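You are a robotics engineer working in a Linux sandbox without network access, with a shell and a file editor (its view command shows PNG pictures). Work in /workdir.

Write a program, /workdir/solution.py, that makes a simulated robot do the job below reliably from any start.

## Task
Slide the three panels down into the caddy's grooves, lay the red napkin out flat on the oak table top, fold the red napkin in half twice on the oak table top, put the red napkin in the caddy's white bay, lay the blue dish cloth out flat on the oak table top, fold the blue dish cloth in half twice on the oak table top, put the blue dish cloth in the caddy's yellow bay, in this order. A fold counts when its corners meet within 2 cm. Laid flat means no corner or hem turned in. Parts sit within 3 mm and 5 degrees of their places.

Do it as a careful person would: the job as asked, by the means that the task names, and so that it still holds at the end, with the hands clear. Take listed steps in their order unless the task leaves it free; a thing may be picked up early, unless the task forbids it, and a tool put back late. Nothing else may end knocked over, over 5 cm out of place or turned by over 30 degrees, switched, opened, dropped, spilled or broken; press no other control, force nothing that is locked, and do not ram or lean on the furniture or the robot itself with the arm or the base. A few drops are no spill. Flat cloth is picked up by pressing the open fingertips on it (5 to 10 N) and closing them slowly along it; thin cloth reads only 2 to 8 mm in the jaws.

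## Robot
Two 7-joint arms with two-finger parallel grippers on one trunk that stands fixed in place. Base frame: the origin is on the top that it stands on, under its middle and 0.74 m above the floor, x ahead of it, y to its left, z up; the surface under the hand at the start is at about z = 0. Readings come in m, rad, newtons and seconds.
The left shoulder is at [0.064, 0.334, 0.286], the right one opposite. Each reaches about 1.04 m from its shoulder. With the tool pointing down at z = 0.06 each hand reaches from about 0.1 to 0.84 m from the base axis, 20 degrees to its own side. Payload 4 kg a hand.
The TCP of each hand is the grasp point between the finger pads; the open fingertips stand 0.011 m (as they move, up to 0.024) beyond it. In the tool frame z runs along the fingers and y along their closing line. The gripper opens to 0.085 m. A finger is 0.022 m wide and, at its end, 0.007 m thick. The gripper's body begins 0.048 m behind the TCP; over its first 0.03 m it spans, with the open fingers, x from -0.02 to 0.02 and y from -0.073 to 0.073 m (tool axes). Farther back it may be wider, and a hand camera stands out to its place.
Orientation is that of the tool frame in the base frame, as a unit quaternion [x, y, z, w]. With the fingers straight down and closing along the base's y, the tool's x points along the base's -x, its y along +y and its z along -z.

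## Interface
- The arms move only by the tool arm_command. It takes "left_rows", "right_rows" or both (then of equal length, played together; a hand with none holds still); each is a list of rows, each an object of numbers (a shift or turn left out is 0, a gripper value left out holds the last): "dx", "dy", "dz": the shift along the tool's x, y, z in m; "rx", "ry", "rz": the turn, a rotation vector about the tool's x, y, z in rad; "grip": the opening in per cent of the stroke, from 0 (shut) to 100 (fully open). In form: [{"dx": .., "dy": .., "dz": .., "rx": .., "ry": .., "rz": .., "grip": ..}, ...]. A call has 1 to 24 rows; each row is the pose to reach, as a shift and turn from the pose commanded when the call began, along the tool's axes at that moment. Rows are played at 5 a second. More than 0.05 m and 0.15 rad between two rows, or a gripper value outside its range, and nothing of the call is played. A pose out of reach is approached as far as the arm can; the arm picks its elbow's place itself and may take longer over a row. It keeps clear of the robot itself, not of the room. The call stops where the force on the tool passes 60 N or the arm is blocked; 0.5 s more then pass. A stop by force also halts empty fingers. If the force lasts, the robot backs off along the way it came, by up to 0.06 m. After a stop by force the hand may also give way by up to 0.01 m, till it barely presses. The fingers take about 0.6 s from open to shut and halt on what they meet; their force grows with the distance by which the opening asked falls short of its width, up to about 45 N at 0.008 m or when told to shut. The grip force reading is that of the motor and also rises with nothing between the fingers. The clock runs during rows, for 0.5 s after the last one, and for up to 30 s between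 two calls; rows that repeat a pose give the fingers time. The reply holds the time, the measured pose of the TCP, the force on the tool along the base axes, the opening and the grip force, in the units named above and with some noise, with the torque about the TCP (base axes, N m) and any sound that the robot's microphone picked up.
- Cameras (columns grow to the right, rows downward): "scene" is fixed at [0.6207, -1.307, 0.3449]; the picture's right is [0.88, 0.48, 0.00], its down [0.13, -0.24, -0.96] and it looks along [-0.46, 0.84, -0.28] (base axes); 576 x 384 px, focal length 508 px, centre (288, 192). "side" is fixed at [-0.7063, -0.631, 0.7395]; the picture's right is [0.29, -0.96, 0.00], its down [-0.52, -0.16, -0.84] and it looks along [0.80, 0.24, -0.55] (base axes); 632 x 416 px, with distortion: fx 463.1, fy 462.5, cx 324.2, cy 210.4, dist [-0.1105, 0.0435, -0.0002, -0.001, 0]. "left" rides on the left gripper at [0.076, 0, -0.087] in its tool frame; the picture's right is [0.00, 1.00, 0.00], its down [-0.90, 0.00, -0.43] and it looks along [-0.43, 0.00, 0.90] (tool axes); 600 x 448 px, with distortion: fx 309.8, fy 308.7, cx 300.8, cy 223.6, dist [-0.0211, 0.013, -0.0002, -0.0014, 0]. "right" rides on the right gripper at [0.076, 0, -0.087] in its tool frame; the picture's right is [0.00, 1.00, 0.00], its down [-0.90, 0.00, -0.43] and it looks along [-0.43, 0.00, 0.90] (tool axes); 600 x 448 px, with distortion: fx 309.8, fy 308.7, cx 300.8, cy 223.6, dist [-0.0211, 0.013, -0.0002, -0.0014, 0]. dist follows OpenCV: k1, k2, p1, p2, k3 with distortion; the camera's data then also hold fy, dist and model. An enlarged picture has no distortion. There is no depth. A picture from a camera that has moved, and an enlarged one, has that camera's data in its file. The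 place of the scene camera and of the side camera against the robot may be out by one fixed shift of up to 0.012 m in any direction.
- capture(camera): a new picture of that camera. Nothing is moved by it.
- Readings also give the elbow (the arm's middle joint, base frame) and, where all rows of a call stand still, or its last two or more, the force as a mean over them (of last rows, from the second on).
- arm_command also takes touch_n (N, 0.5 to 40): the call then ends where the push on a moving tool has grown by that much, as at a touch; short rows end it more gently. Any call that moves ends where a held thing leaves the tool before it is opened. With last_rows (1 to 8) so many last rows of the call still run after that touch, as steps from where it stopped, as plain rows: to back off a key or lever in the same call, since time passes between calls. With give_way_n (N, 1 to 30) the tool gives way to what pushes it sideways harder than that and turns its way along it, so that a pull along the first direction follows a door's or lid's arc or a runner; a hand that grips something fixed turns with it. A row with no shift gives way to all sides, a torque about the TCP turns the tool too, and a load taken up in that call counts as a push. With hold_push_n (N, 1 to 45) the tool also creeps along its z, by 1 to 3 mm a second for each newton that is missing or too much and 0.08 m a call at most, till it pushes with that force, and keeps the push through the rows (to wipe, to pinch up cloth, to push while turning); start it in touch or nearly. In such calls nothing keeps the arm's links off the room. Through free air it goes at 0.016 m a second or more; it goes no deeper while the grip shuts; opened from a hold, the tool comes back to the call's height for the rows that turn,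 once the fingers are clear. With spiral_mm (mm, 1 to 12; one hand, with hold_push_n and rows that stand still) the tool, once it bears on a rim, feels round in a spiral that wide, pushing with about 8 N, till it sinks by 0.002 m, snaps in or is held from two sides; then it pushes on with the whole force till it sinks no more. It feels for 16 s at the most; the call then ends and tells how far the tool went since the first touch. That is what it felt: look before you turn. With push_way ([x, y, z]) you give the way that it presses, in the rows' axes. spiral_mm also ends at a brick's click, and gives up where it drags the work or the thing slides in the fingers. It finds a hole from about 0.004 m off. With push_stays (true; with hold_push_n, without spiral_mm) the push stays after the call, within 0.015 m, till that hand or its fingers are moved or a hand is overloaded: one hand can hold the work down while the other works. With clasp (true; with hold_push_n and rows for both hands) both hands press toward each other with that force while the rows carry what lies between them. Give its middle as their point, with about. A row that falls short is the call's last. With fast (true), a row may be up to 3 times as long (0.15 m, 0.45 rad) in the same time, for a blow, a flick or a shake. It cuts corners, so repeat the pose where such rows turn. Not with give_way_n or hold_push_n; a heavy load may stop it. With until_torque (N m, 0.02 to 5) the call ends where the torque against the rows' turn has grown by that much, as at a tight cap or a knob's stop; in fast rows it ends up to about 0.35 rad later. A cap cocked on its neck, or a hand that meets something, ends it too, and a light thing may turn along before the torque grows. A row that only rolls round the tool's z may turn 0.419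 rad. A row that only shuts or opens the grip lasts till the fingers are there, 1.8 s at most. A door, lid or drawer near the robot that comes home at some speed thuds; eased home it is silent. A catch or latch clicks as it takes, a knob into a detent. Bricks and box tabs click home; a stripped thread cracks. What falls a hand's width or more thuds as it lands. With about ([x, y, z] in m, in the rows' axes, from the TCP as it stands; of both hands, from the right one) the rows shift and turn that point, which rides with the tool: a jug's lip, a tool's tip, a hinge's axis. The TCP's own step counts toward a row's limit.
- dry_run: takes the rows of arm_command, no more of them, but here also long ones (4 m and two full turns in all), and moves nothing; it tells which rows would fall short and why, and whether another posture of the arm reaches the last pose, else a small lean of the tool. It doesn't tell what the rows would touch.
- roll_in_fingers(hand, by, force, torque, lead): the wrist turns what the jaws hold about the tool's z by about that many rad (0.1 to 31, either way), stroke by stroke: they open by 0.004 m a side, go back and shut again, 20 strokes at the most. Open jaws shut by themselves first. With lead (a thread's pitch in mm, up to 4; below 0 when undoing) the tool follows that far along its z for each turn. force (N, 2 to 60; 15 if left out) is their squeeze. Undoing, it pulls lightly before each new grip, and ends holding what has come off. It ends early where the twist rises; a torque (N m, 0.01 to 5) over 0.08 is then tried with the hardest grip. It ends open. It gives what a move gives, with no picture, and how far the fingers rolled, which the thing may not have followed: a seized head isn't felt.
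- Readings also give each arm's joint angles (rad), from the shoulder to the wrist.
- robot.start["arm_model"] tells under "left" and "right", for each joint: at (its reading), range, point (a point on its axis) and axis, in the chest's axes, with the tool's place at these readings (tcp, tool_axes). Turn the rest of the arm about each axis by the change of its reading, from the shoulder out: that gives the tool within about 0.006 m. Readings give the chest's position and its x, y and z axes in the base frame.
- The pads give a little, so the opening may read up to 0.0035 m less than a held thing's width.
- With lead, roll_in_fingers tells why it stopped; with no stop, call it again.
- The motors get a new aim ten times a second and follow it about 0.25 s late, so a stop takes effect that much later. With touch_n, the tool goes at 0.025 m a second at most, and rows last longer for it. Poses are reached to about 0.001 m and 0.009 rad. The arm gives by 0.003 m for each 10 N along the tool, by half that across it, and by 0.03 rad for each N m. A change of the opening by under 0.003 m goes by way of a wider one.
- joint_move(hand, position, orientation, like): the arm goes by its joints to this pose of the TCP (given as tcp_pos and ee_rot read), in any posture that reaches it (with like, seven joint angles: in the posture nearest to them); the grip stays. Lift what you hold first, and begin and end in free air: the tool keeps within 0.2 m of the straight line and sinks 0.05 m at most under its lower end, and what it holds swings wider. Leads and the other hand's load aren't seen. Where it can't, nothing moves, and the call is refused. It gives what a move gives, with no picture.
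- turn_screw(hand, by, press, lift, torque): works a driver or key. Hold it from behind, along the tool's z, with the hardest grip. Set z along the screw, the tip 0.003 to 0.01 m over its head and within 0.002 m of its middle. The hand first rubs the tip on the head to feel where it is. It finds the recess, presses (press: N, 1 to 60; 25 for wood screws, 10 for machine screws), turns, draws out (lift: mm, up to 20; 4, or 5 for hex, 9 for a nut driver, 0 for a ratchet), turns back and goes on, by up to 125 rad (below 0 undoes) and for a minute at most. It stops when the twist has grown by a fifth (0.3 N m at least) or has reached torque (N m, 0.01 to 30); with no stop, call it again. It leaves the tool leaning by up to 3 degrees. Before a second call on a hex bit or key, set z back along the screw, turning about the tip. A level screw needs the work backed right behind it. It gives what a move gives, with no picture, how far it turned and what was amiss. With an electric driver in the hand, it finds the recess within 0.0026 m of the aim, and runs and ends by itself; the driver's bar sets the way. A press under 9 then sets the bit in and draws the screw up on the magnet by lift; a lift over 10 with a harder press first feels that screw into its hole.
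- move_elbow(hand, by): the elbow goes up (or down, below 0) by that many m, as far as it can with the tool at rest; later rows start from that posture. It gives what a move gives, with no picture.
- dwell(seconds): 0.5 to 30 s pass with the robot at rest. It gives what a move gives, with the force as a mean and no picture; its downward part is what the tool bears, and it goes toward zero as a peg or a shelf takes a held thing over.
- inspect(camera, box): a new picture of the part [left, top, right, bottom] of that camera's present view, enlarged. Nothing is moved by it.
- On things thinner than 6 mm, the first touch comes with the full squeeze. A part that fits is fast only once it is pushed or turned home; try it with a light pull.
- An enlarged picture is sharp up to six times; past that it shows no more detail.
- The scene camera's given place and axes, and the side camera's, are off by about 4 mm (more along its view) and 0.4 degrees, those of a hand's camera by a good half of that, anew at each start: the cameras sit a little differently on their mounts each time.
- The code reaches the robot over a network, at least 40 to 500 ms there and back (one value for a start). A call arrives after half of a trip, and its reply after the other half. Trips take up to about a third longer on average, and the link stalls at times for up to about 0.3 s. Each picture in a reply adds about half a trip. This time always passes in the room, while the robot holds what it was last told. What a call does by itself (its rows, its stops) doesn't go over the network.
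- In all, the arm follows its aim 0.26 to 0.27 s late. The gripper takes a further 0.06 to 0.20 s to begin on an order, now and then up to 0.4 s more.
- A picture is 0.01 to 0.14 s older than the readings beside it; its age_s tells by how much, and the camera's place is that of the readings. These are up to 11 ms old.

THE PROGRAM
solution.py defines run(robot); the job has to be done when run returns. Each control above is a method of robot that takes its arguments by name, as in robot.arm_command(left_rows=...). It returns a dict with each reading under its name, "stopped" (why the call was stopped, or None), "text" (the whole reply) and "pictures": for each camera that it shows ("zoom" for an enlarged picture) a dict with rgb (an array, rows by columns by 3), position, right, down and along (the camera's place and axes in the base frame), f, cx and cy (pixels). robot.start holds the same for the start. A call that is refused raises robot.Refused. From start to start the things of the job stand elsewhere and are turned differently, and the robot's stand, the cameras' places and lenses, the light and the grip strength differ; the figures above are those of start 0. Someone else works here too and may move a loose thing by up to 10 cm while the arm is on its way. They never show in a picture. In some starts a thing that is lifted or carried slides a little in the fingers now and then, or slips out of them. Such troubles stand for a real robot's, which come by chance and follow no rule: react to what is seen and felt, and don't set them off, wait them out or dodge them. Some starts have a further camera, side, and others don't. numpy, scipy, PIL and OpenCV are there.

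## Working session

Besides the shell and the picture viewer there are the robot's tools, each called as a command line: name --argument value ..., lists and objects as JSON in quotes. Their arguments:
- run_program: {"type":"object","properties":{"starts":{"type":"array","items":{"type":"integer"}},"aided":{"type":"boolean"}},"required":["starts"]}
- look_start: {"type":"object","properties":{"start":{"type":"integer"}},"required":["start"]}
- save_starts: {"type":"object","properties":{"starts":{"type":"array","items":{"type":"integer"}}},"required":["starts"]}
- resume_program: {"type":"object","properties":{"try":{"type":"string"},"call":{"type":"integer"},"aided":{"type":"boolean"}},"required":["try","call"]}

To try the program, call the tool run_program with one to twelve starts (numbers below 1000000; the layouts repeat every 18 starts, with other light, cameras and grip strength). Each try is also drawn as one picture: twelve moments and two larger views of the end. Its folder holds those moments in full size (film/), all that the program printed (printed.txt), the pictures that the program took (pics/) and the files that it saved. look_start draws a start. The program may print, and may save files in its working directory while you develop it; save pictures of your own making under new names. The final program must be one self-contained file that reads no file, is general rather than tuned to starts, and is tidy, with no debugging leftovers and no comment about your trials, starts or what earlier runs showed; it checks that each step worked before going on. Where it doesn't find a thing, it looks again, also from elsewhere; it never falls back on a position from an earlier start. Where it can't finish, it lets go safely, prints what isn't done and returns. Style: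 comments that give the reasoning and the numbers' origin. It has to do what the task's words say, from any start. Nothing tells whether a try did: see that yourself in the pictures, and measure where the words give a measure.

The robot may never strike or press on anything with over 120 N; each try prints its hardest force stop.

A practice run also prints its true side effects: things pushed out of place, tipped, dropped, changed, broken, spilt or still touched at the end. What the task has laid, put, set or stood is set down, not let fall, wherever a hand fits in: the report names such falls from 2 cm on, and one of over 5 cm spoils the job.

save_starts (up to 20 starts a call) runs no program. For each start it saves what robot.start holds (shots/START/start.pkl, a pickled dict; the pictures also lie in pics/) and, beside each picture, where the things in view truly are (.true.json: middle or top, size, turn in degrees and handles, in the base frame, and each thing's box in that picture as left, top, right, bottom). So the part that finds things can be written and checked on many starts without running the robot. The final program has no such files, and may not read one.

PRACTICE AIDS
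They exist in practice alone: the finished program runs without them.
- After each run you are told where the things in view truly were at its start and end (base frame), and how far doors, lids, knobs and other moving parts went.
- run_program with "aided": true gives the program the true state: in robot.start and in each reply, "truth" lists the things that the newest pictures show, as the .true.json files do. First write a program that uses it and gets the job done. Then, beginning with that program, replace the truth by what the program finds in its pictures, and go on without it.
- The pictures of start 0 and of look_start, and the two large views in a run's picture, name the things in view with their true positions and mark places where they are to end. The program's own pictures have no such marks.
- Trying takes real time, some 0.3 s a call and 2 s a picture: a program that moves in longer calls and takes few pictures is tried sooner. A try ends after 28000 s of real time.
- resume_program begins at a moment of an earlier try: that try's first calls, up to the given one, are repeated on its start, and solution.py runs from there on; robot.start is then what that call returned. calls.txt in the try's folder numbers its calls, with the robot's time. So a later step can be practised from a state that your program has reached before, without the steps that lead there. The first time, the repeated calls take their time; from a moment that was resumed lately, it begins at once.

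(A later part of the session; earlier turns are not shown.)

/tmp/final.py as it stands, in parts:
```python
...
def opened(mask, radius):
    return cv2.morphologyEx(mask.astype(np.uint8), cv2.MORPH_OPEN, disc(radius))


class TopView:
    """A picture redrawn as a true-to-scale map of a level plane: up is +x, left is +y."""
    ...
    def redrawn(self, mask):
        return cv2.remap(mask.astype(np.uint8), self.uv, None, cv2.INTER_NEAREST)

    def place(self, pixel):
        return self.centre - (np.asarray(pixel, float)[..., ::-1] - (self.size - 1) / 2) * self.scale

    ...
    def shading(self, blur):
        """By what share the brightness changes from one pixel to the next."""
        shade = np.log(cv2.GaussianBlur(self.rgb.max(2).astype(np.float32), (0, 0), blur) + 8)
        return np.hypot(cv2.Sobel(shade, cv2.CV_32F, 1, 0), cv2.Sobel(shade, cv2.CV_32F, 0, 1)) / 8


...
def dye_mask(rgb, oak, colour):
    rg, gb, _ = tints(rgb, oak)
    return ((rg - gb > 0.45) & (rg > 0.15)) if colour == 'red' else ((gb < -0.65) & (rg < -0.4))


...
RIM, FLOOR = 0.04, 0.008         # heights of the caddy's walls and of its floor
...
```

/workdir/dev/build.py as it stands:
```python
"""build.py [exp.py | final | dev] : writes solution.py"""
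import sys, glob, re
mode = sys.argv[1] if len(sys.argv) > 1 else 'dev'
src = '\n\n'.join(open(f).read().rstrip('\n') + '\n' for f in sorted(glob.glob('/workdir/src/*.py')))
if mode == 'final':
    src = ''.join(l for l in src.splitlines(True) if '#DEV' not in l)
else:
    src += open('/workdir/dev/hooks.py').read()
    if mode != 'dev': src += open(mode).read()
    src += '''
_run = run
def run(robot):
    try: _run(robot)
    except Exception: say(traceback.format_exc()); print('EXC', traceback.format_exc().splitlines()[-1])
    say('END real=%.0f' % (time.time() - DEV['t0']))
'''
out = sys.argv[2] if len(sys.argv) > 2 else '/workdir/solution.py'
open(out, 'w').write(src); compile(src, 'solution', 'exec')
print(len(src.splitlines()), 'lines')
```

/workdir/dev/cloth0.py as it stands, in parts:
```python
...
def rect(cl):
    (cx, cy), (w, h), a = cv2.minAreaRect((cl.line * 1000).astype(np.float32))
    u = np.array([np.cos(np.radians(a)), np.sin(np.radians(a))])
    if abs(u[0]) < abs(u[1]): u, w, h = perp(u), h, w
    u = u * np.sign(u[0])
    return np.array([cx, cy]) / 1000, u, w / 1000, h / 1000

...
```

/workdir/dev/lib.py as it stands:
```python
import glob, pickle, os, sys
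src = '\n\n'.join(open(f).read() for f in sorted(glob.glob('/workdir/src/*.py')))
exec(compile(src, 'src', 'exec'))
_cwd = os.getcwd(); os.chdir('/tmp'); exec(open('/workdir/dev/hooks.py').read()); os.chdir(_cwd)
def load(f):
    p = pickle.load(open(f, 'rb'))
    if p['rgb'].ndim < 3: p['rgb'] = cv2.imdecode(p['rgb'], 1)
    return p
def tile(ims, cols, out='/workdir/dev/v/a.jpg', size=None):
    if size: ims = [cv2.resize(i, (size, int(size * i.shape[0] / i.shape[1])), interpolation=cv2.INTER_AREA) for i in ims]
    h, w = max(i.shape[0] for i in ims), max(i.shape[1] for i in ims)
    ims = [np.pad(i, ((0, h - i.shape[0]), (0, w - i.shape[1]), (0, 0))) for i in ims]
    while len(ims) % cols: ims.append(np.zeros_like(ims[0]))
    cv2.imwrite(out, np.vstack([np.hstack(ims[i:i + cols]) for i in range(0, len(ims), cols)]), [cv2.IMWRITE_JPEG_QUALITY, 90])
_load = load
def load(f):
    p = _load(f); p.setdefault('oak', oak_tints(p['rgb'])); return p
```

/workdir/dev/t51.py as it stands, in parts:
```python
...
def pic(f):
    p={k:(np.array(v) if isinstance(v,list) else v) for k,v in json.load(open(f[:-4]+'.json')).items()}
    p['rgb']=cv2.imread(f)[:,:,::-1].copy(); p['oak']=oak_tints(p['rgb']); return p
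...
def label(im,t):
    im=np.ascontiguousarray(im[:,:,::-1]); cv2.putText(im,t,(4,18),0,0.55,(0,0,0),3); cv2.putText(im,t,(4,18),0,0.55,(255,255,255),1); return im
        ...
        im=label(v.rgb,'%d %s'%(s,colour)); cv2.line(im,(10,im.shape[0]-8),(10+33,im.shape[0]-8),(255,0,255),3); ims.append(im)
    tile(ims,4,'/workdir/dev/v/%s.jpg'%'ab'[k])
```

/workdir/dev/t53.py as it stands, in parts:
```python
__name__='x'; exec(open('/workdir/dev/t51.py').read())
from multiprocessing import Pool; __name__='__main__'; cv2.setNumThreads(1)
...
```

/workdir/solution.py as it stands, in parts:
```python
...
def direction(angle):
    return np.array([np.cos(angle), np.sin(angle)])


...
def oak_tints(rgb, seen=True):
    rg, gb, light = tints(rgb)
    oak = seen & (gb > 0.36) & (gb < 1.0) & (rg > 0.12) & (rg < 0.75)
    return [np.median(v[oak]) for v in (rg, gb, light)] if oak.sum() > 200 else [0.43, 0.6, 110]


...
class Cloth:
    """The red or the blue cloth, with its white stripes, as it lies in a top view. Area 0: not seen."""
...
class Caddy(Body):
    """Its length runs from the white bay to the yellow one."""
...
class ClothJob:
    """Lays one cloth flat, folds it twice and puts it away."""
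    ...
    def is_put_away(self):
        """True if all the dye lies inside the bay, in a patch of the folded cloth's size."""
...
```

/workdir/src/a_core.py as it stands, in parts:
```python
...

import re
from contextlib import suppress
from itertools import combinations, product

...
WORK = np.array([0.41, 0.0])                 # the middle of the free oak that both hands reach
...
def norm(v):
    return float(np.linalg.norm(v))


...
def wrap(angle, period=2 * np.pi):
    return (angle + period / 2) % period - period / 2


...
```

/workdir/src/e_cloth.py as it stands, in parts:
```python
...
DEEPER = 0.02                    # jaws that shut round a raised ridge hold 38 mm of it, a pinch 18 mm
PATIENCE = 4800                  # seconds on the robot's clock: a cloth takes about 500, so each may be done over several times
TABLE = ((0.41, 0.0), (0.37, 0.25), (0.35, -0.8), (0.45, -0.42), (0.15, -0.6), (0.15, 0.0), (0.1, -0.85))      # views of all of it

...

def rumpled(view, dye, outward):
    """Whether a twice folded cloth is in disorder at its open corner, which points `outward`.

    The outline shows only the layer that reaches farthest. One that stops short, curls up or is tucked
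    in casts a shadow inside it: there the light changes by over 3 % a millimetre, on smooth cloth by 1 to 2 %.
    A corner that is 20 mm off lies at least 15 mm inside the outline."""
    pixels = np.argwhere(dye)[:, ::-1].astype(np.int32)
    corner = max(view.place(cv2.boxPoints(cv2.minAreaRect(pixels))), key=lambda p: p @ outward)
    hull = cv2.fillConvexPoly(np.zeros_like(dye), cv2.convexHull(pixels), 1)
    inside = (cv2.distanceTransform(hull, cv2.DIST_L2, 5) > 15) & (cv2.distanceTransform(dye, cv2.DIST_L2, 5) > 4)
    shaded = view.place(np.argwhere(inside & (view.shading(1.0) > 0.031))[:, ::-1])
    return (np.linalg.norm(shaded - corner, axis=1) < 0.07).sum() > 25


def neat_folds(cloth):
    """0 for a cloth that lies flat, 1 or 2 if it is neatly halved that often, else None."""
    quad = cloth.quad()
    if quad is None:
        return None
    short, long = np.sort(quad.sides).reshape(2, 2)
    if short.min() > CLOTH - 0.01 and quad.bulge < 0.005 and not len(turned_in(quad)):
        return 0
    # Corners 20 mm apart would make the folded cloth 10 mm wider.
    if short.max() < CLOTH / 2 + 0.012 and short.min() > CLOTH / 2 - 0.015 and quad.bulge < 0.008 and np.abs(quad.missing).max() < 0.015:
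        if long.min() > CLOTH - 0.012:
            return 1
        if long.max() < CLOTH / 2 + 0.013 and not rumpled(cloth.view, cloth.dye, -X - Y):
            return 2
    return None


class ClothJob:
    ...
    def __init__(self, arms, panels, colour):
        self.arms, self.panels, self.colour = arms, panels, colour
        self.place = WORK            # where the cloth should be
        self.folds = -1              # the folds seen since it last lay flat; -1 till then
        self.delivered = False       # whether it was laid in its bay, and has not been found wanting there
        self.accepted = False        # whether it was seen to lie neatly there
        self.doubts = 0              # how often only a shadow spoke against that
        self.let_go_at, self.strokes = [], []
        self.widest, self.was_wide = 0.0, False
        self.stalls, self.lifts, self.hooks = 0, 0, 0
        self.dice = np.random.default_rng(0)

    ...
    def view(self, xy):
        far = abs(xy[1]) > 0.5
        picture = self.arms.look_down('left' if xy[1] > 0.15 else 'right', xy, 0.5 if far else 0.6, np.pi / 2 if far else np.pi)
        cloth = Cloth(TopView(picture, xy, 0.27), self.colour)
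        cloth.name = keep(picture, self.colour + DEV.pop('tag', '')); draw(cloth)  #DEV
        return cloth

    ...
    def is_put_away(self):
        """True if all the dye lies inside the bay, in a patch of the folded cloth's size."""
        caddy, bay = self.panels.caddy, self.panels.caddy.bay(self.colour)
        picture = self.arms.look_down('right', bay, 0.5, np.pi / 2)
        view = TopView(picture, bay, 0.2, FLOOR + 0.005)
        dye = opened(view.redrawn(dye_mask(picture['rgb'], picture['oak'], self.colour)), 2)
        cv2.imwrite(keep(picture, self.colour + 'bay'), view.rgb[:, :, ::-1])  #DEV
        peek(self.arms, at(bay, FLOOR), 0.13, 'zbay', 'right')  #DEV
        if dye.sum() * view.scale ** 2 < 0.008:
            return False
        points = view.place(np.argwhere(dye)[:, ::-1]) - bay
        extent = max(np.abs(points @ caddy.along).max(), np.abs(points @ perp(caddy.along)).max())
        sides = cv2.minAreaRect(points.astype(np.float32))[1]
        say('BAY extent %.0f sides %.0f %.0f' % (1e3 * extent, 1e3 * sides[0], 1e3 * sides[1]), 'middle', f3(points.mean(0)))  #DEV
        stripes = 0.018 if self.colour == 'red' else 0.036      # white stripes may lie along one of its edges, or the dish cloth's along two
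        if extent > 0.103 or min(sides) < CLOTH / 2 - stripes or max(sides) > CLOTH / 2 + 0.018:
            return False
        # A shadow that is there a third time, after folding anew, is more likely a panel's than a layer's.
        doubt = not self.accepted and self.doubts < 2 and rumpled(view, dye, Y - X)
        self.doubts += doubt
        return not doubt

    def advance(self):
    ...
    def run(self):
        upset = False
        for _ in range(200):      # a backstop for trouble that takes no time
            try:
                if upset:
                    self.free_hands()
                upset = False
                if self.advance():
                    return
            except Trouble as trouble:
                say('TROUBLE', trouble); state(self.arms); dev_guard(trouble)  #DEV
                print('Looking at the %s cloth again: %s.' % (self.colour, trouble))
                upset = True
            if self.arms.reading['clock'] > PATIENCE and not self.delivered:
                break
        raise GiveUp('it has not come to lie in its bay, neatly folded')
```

View /workdir/dev/v/a.jpg

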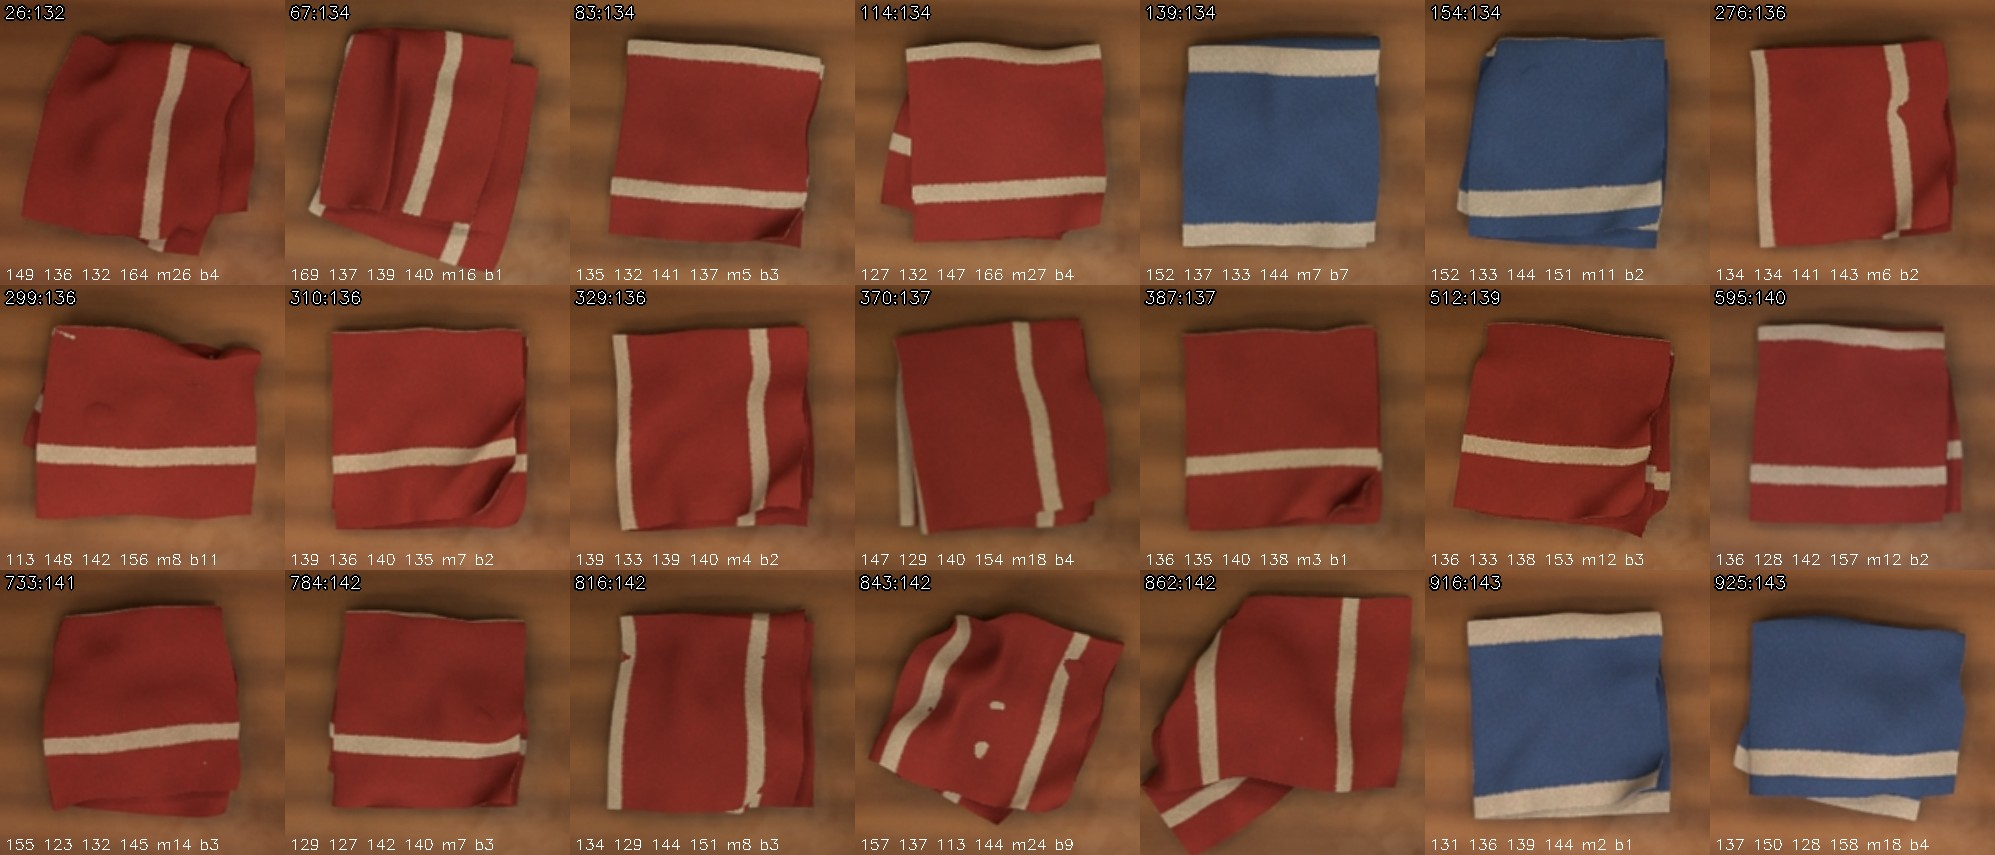

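View /workdir/dev/v/b.jpg

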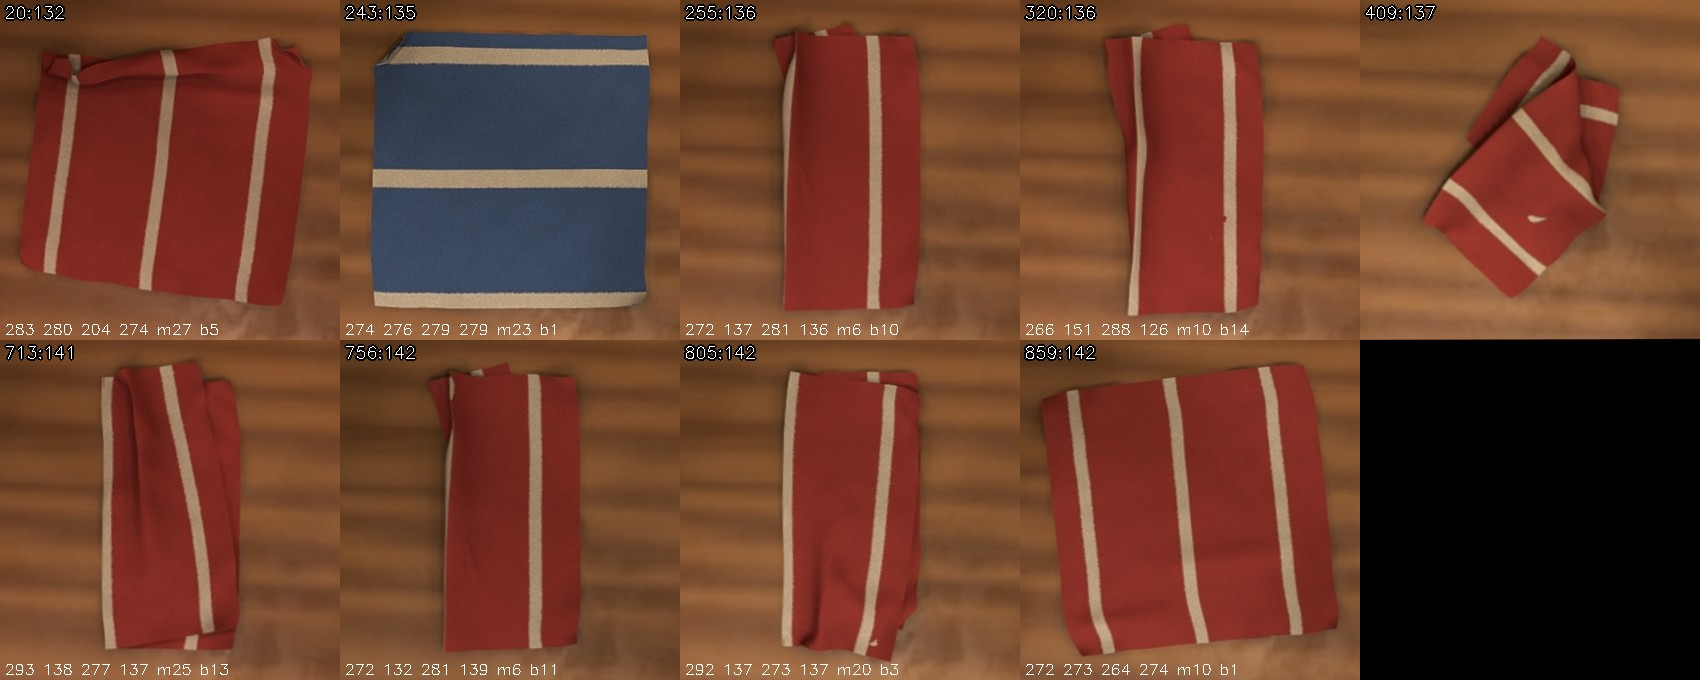

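```bash
cd /workdir; cat > dev/t54.py <<'EOF'
__name__='x'; exec(open('/workdir/dev/t51.py').read())
D=pickle.load(open('/tmp/deliv.pkl','rb')); S=[]
def add(name,p,colour,bay):
    if bay is None:
        bay=p['position'][:2]+p['along'][:2]*0   # camera stands over the bay
    v=TopView(p,bay,0.2,FLOOR+0.005); dye=opened(v.redrawn(dye_mask(p['rgb'],p['oak'],colour)),2); v.uv=None
    if dye.sum()<8000: return
    S.append(dict(name=name,colour=colour,view=v,dye=dye))
for n,d in enumerate(D): add('%d/%d'%(d['s'],n),pic(d['after']),d['colour'],np.array(d['bay']))
for run in ('021','023','024','026'):
    for dd in sorted(glob.glob('/workdir/runs/%s_start*'%run)):
        last=None; fs=sorted(glob.glob(dd+'/p*.pkl'))
        for i,f in enumerate(fs):
            if f.endswith('bay.pkl') and 'zhover' in fs[i-1]:
                add(dd.split('start')[1]+'/'+os.path.basename(f)[1:4],load(f),'red' if 'red' in f else 'blue',None) if run!='021' else None
pickle.dump(S,open('/tmp/bays.pkl','wb'),fix_imports=False) if 0 else None
pickle.dump([{**s,'view':s['view'].__dict__} for s in S],open('/tmp/bays.pkl','wb')); print(len(S))
EOF
python3 dev/t54.py; cat > dev/t55.py <<'EOF'
__name__='x'; exec(open('/workdir/dev/t51.py').read())
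S=pickle.load(open('/tmp/bays.pkl','rb'))
for s in S:
    v=TopView.__new__(TopView); v.__dict__.update(s['view']); s['view']=v
def feats(view,dye):
    pixels=np.argwhere(dye)[:,::-1].astype(np.int32); rect=cv2.minAreaRect(pixels)
    corner=max(view.place(cv2.boxPoints(rect)),key=lambda p:p@(Y-X))
    hull=cv2.fillConvexPoly(np.zeros_like(dye),cv2.convexHull(pixels),1); hd=cv2.distanceTransform(hull,cv2.DIST_L2,5); dd=cv2.distanceTransform(dye,cv2.DIST_L2,5)
    inside=(hd>15)&(dd>4)
    sh=view.place(np.argwhere(inside&(view.shading(1.0)>0.031))[:,::-1]); near=(np.linalg.norm(sh-corner,axis=1)<0.07).sum()
    ins2=(hd>15)&(dd>7); coarse=(ins2&(view.shading(2.0)>0.012)).sum()
    n,lab,st,_=cv2.connectedComponentsWithStats(((hd>6)&(dye==0)).astype(np.uint8)); bend=ang=ln=0
    if n>1 and st[1:,4].max()>400:
        P=np.argwhere(lab==1+st[1:,4].argmax())[:,::-1].astype(np.float32); r=cv2.minAreaRect(P); ln=max(r[1]); bend=min(r[1])-len(P)/ln; ang=abs(wrap(r[2]-rect[2],90))
    return dict(near=near,all=len(sh),coarse=coarse,bend=bend,ang=ang,ln=ln,fill=100*hull.sum()/np.prod(rect[1]),a=min(rect[1]),b=max(rect[1]))
def thumb(s,txt,size=200):
    c=np.argwhere(s['dye']).mean(0).astype(int); im=s['view'].rgb[c[0]-95:c[0]+95,c[1]-95:c[1]+95]; im=label(cv2.resize(im,(size,size),interpolation=cv2.INTER_CUBIC),s['name'])
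    for k,t in enumerate(txt): cv2.putText(im,t,(2,size-4-13*k),0,0.42,(0,0,0),3); cv2.putText(im,t,(2,size-4-13*k),0,0.42,(255,255,255),1)
    return im
if len(sys.argv)>1:
  for s in S: s['f']=feats(s['view'],s['dye'])
  for k,colour in enumerate(('red','blue')):
    A=sorted([s for s in S if s['colour']==colour],key=lambda s:s['f']['coarse']+60*s['f']['bend'])
    tile([thumb(s,['n%(near)d a%(all)d c%(coarse)d f%(fill).0f'%s['f'],'b%(bend).1f @%(ang).0f L%(ln).0f %(a).0fx%(b).0f'%s['f']],220) for s in A],9,'/workdir/dev/v/%s.jpg'%'ab'[k])
EOF
python3 dev/t55.py go
```

```text
69
```

View /workdir/dev/v/a.jpg

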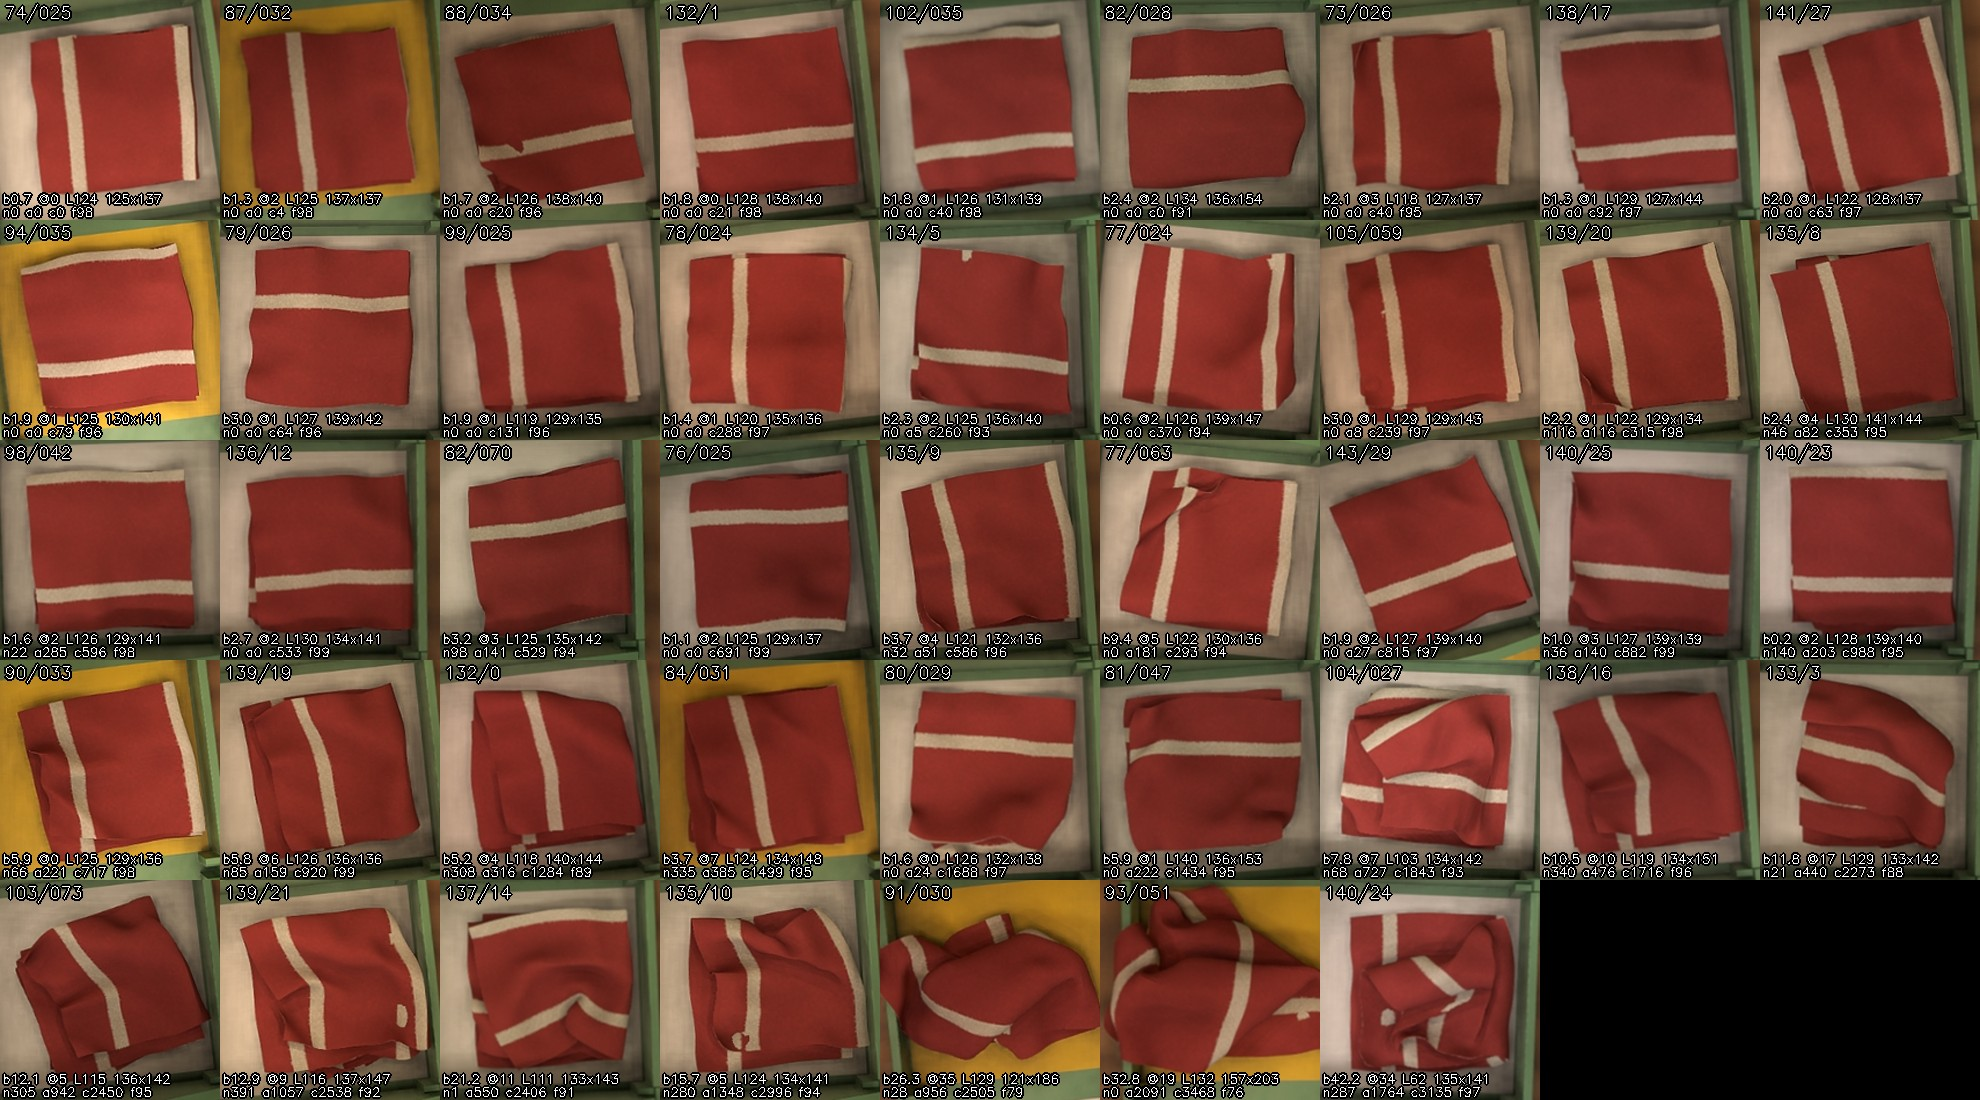

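View /workdir/dev/v/b.jpg

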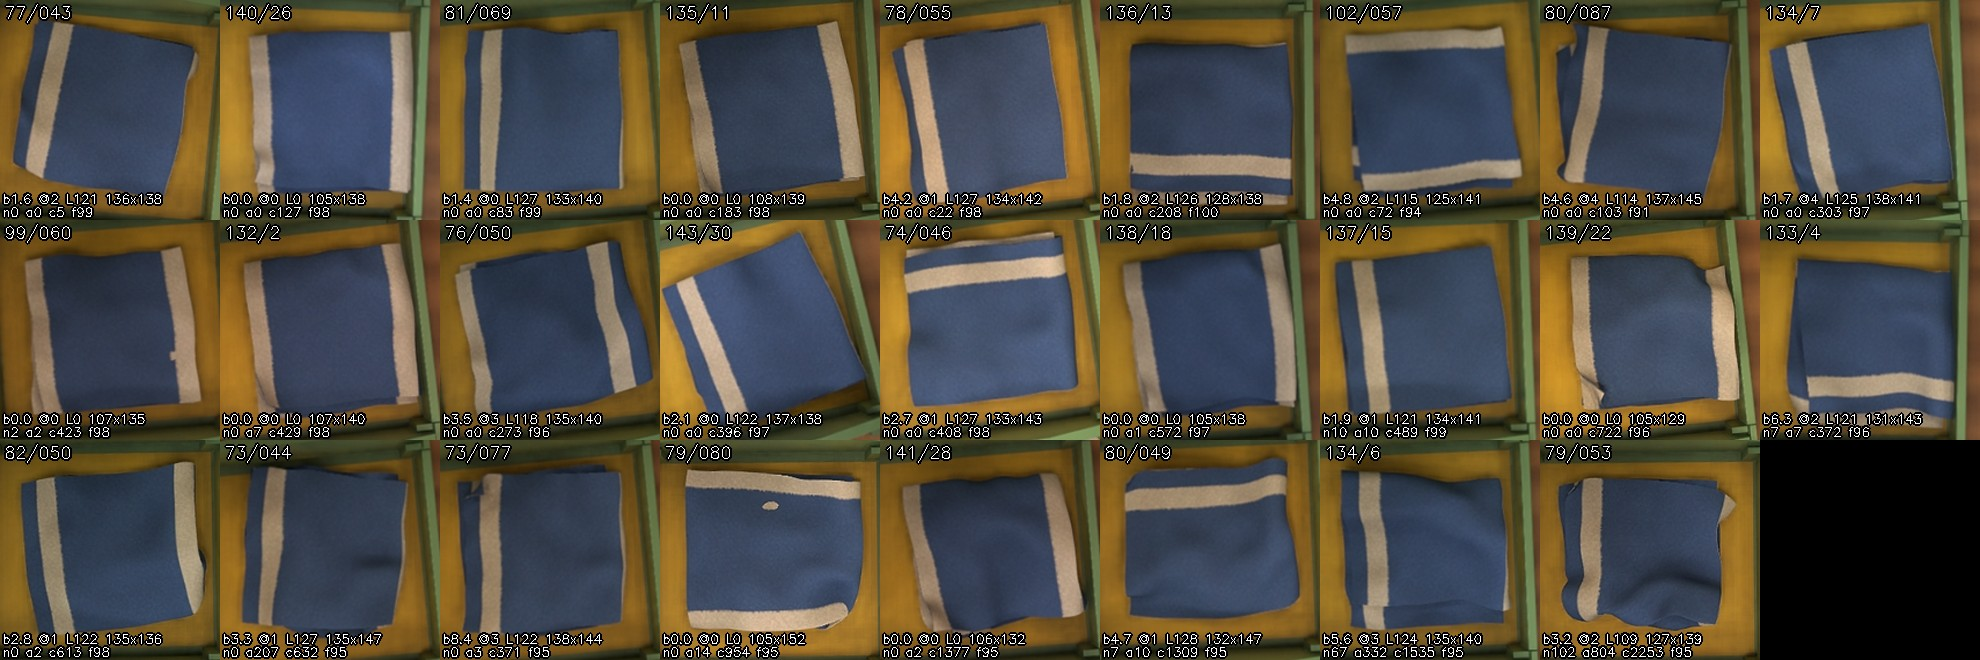

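```bash
cd /workdir; cp src/e_cloth.py dev/e_cloth_029.py; python3 - <<'EOF'
def sub(f,a,b):
    s=open(f).read(); assert s.count(a)==1,(f,a,s.count(a)); open(f,'w').write(s.replace(a,b))
f='src/e_cloth.py'; s=open(f).read()
i,j=s.index('def rumpled('),s.index('def neat_folds(')
open(f,'w').write(s[:i]+'''def depth_in_outline(dye):
    """How far each pixel lies inside the convex outline of the dye."""
    hull = cv2.fillConvexPoly(np.zeros_like(dye), cv2.convexHull(cv2.findNonZero(dye)), 1)
    return cv2.distanceTransform(hull, cv2.DIST_L2, 5)


def shadows(view, dye, outward):
    """Square millimetres of sharp shading on a twice folded cloth: at its open corner, which points `outward`, and in all.

    The outline shows only the layer that reaches farthest. One that stops short, curls up or is tucked
    in casts a shadow inside it: there the light changes by over 3 % a millimetre, on smooth cloth by 1 to 2 %.
    A corner that is 20 mm off lies at least 15 mm inside the outline."""
    corner = max(view.place(cv2.boxPoints(cv2.minAreaRect(cv2.findNonZero(dye)))), key=lambda p: p @ outward)
    inside = (depth_in_outline(dye) > 15) & (cv2.distanceTransform(dye, cv2.DIST_L2, 5) > 4)
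    shaded = view.place(np.argwhere(inside & (view.shading(1.0) > 0.031))[:, ::-1])
    return (np.linalg.norm(shaded - corner, axis=1) < 0.07).sum(), len(shaded)


def stripe_bow(dye):
    """By how many millimetres the stripe across a folded cloth is bowed, as it is where the top layer has been dragged."""
    _, labels, stats, _ = cv2.connectedComponentsWithStats(((depth_in_outline(dye) > 6) & (dye == 0)).astype(np.uint8))
    if stats[1:, 4].max(initial=0) < 400:      # a third of a stripe; the dish cloth's may both lie along its edges
        return 0.0
    stripe = np.argwhere(labels == 1 + stats[1:, 4].argmax()).astype(np.float32)
    width, length = sorted(cv2.minAreaRect(stripe)[1])
    return width - len(stripe) / length


'''+s[j:])
sub(f,"and not rumpled(cloth.view, cloth.dye, -X - Y):","and shadows(cloth.view, cloth.dye, -X - Y)[0] <= 25:")
sub(f,'''        # A shadow that is there a third time, after folding anew, is more likely a panel's than a layer's.
        doubt = not self.accepted and self.doubts < 2 and rumpled(view, dye, Y - X)
        self.doubts += doubt
        return not doubt
''','''        if self.accepted:      # no hand has touched it since
            return True
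        # A neat napkin's stripe is straight to 4 mm. The dish cloth's runs into its white hem and reads up to 8.
        if stripe_bow(dye) > (5 if self.colour == 'red' else 9):
            return False
        # The panels shade the bay too. Shading that is the only fault for the fourth time is theirs, not a layer's.
        at_corner, in_all = shadows(view, dye, Y - X)
        doubt = self.doubts < 3 and (at_corner > 60 or in_all > 300)
        self.doubts += doubt
        return not doubt
''')
sub(f,'''"""True if all the dye lies inside the bay, in a patch of the folded cloth's size."""''','''"""True if all the dye lies inside the bay, in a smooth patch of the folded cloth's size."""''')
sub(f,"""PATIENCE = 4800                  # seconds on the robot's clock: a cloth takes about 500, so each may be done over several times
""","""PATIENCE = 26000                 # seconds of real time; a try is cut off at 28000, and the hands must be clear by then
""")
sub(f,"""        self.arms, self.panels, self.colour = arms, panels, colour
""","""        self.arms, self.panels, self.colour = arms, panels, colour
        self.deadline = time.time() + PATIENCE
""")
sub(f,"range(200):      # a backstop for trouble that takes no time","range(300):      # laying out, folding and putting away take 10 to 20 steps, so it can all be done over many times")
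sub(f,"if self.arms.reading['clock'] > PATIENCE and not self.delivered:","if time.time() > self.deadline and not self.delivered:")
sub('src/a_core.py',"import re\n","import re\nimport time\n")
EOF
python3 dev/build.py final; python3 dev/lint.py solution.py | grep -v "unused local"; grep -n rumpled solution.py
cat > dev/t56.py <<'EOF'
__name__='x'; exec(open('/workdir/dev/t55.py').read())
def ok(view,dye,colour,outward):
    n,a=shadows(view,dye,outward); b=stripe_bow(dye); sides=cv2.minAreaRect(cv2.findNonZero(dye))[1]
    size=min(sides)>=137.5-(18 if colour=='red' else 36) and max(sides)<=155.5
    return size and b<=(5 if colour=='red' else 9) and n<=60 and a<=300,'b%.1f n%d a%d'%(b,n,a)
print('rejected',[s['name']+s['colour'][0] for s in S if not ok(s['view'],s['dye'],s['colour'],Y-X)[0]])
A=[[],[]]
for f in sorted(glob.glob('/workdir/runs/028_start*/p*red*.pkl')+glob.glob('/workdir/runs/027_start*/p*red*.pkl')):
    if any(k in f for k in ('spread','flip','drag','hems','plough','draw','fold1')): continue
    p=load(f); v=TopView(p,WORK,0.27); c=Cloth(v,'red')
    if not 0.015<c.area<0.024: continue
    dye=opened(v.redrawn(dye_mask(p['rgb'],p['oak'],'red')),2); good,t=ok(v,dye,'red',-X-Y)
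    A[0 if good else 1].append(thumb(dict(view=v,dye=dye,name=f.split('start')[1][:3]+os.path.basename(f)[7:-4]),[t],190))
print(len(A[0]),len(A[1])); tile(A[0]+[np.zeros_like(A[0][0])]+A[1],10)
EOF
ls runs/028_start120/*.pkl | xargs -n1 basename | tr '\n' ' '; python3 dev/t56.py
```

```text
1767 lines
longest line 153
1316:        """Jaws that stay over 4 mm apart have jammed on a bunch, which would slip or lie down crumpled. They take it anew, higher up.
p001_look.pkl p002_look.pkl p003_look.pkl p004_red.pkl p005_redspread.pkl p006_redspread.pkl p007_redspread.pkl p008_redflip.pkl p010_redfold1.pkl p014_redfold2.pkl p018_redmovedV0.pkl p021_redmovedV1.pkl p024_redmovedV2.pkl p027_redmovedV3.pkl p028_reddrag.pkl rejected ['132/0r', '133/3r', '134/6b', '135/10r', '137/14r', '138/16r', '139/19r', '139/20r', '139/21r', '140/23r', '140/24r', '77/063r', '79/053b', '81/047r', '82/070r', '84/031r', '90/033r', '91/030r', '93/051r', '103/073r', '104/027r']
Traceback (most recent call last):
  File "/workdir/dev/t56.py", line 13, in <module>
    A[0 if good else 1].append(thumb(dict(view=v,dye=dye,name=f.split('start')[1][:3]+os.path.basename(f)[7:-4]),[t],190))
                               ~~~~~^^^^^^^^^^^^^^^^^^^^^^^^^^^^^^^^^^^^^^^^^^^^^^^^^^^^^^^^^^^^^^^^^^^^^^^^^^^^^^^^^^^^^
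  File "<string>", line 17, in thumb
cv2.error: OpenCV(4.12.0) /io/opencv/modules/imgproc/src/resize.cpp:4208: error: (-215:Assertion failed) !ssize.empty() in function 'resize'
```

```bash
cd /workdir; sed -i "s/im=s\['view'\].rgb\[c\[0\]-95:c\[0\]+95,c\[1\]-95:c\[1\]+95\]/im=np.pad(s['view'].rgb,((95,95),(95,95),(0,0)))[c[0]:c[0]+190,c[1]:c[1]+190]/" dev/t55.py; python3 dev/t56.py | tail -1
```

```text
26 52
```

View /workdir/dev/v/a.jpg

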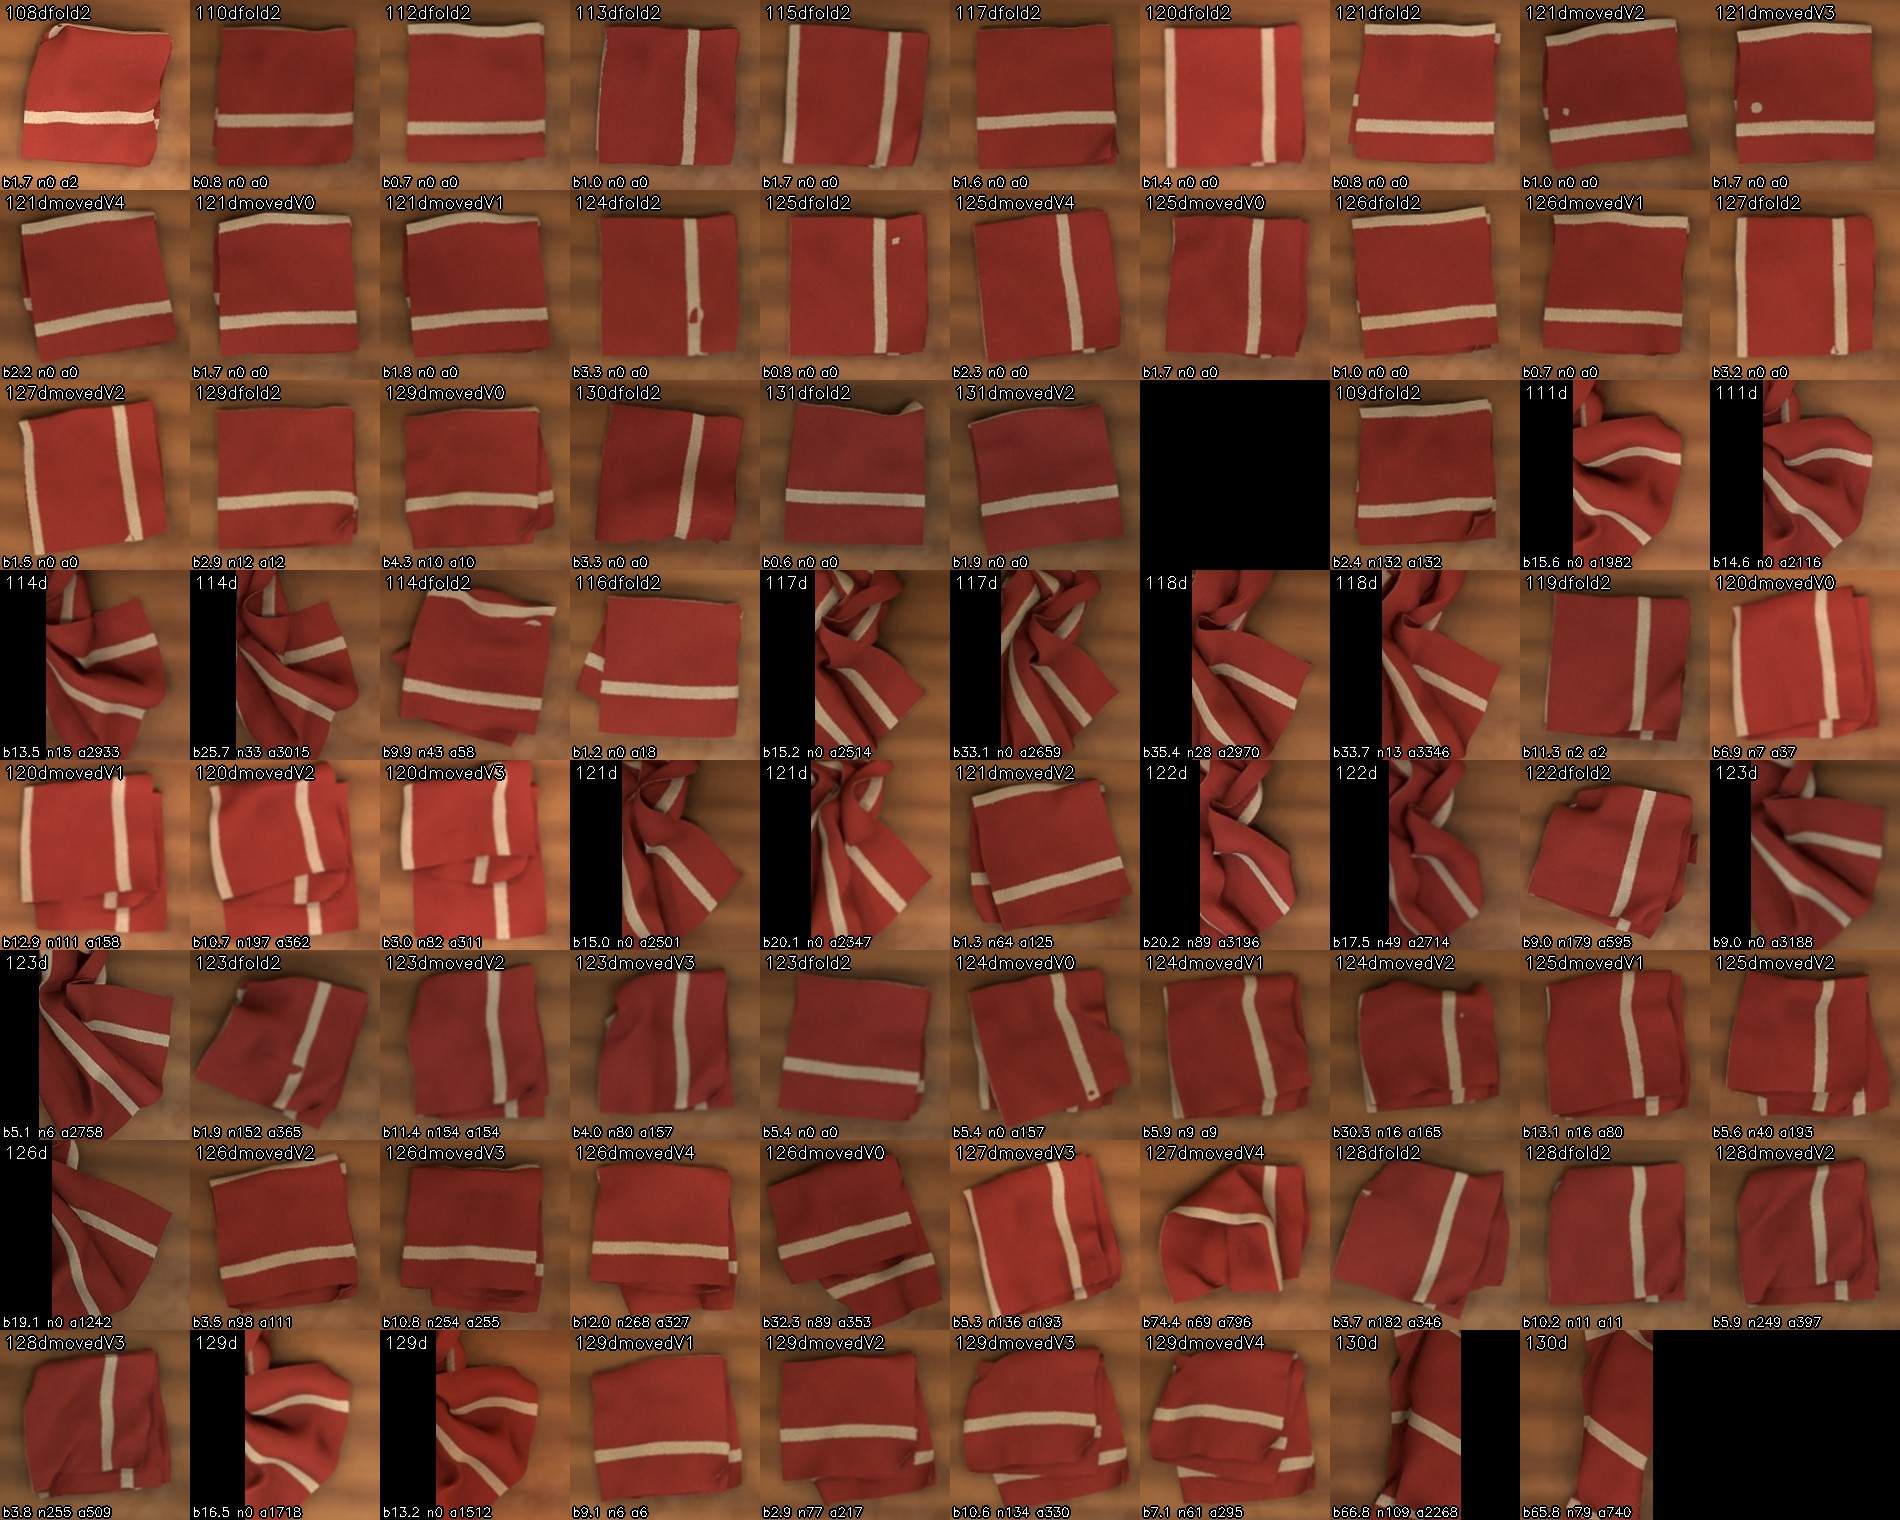

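```bash
cd /workdir; python3 dev/build.py final; cp solution.py dev/final_030.py; cat > dev/t57.py <<'EOF'
import sys,json,pickle,types,numpy as np,cv2
sys.path.insert(0,'/workdir/dev'); import final_030 as m
def pic(f):
    p={k:(np.array(v) if isinstance(v,list) else v) for k,v in json.load(open(f[:-4]+'.json')).items()}
    p['rgb']=cv2.imread(f)[:,:,::-1].copy(); p['oak']=m.oak_tints(p['rgb']); return p
YAW={132:-83,133:-91,134:-88,135:-86,136:-89,137:-88,138:-86,139:-84,140:-92,141:-85,143:104}; out=[]
for n,d in enumerate(pickle.load(open('/tmp/deliv.pkl','rb'))):
    yaw=np.radians(YAW[d['s']]+90); c=m.Caddy(np.array(d['bay'])+(0.0975 if d['colour']=='red' else -0.0975)*m.direction(yaw),yaw)
    j=m.ClothJob(types.SimpleNamespace(look_down=lambda *a:pic(d['after'])),types.SimpleNamespace(caddy=c),d['colour'])
    r=j.is_put_away(); j.doubts=3; out.append('%d/%d%s:%s%s'%(d['s'],n,d['colour'][0],'ok' if r else 'NO','' if r or not j.is_put_away() else '(waivable)'))
print(' '.join(out))
EOF
python3 dev/t57.py
for S in 026_start99 023_start74; do echo == $S
P=$(ls runs/$S/p0*.pkl | grep -v 'look\|zhover')
W=0.003 PRE="$(cat dev/pre.txt)
Caddy.edge_points = lambda *a: (0,0,0,1)
ClothJob.hooked = lambda *a: False" timeout 100 python3 dev/mock.py 6 $P 2>&1 | grep -v LOW | tail -5; done
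echo == capped;  W=0.003 PRE="$(cat dev/pre.txt)
PATIENCE=1
ClothJob.hooked = lambda *a: False" timeout 100 python3 dev/mock.py 6 $P 2>&1 | grep -v LOW | tail -3
sed -i 's/^PATIENCE = 26000 /PATIENCE = 3700  /' solution.py; diff solution.py dev/final_030.py
```

```text
1767 lines
132/0r:NO 132/1r:ok 132/2b:ok 133/3r:NO 133/4b:ok 134/5r:ok 134/6b:NO(waivable) 134/7b:ok 135/8r:ok 135/9r:ok 135/10r:NO 135/11b:ok 136/12r:ok 136/13b:ok 137/14r:NO 137/15b:ok 138/16r:NO 138/17r:ok 138/18b:ok 139/19r:NO 139/20r:NO(waivable) 139/21r:NO 139/22b:ok 140/23r:NO(waivable) 140/24r:NO 140/25r:ok 140/26b:ok 141/27r:ok 141/28b:ok 143/29r:ok 143/30b:ok
== 026_start99
The blue cloth does not lie neatly in its bay.
Laying the blue cloth out anew.
== 023_start74
The job is done.
== capped
Stopped, as it has not come to lie in its bay, neatly folded. Not done: laying out, folding and putting away the red napkin; laying out, folding and putting away the blue dish cloth; making sure that the red napkin still lies folded in its bay.
1169c1169
< PATIENCE = 3700                  # seconds of real time; a try is cut off at 28000, and the hands must be clear by then
---
> PATIENCE = 26000                 # seconds of real time; a try is cut off at 28000, and the hands must be clear by then
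```

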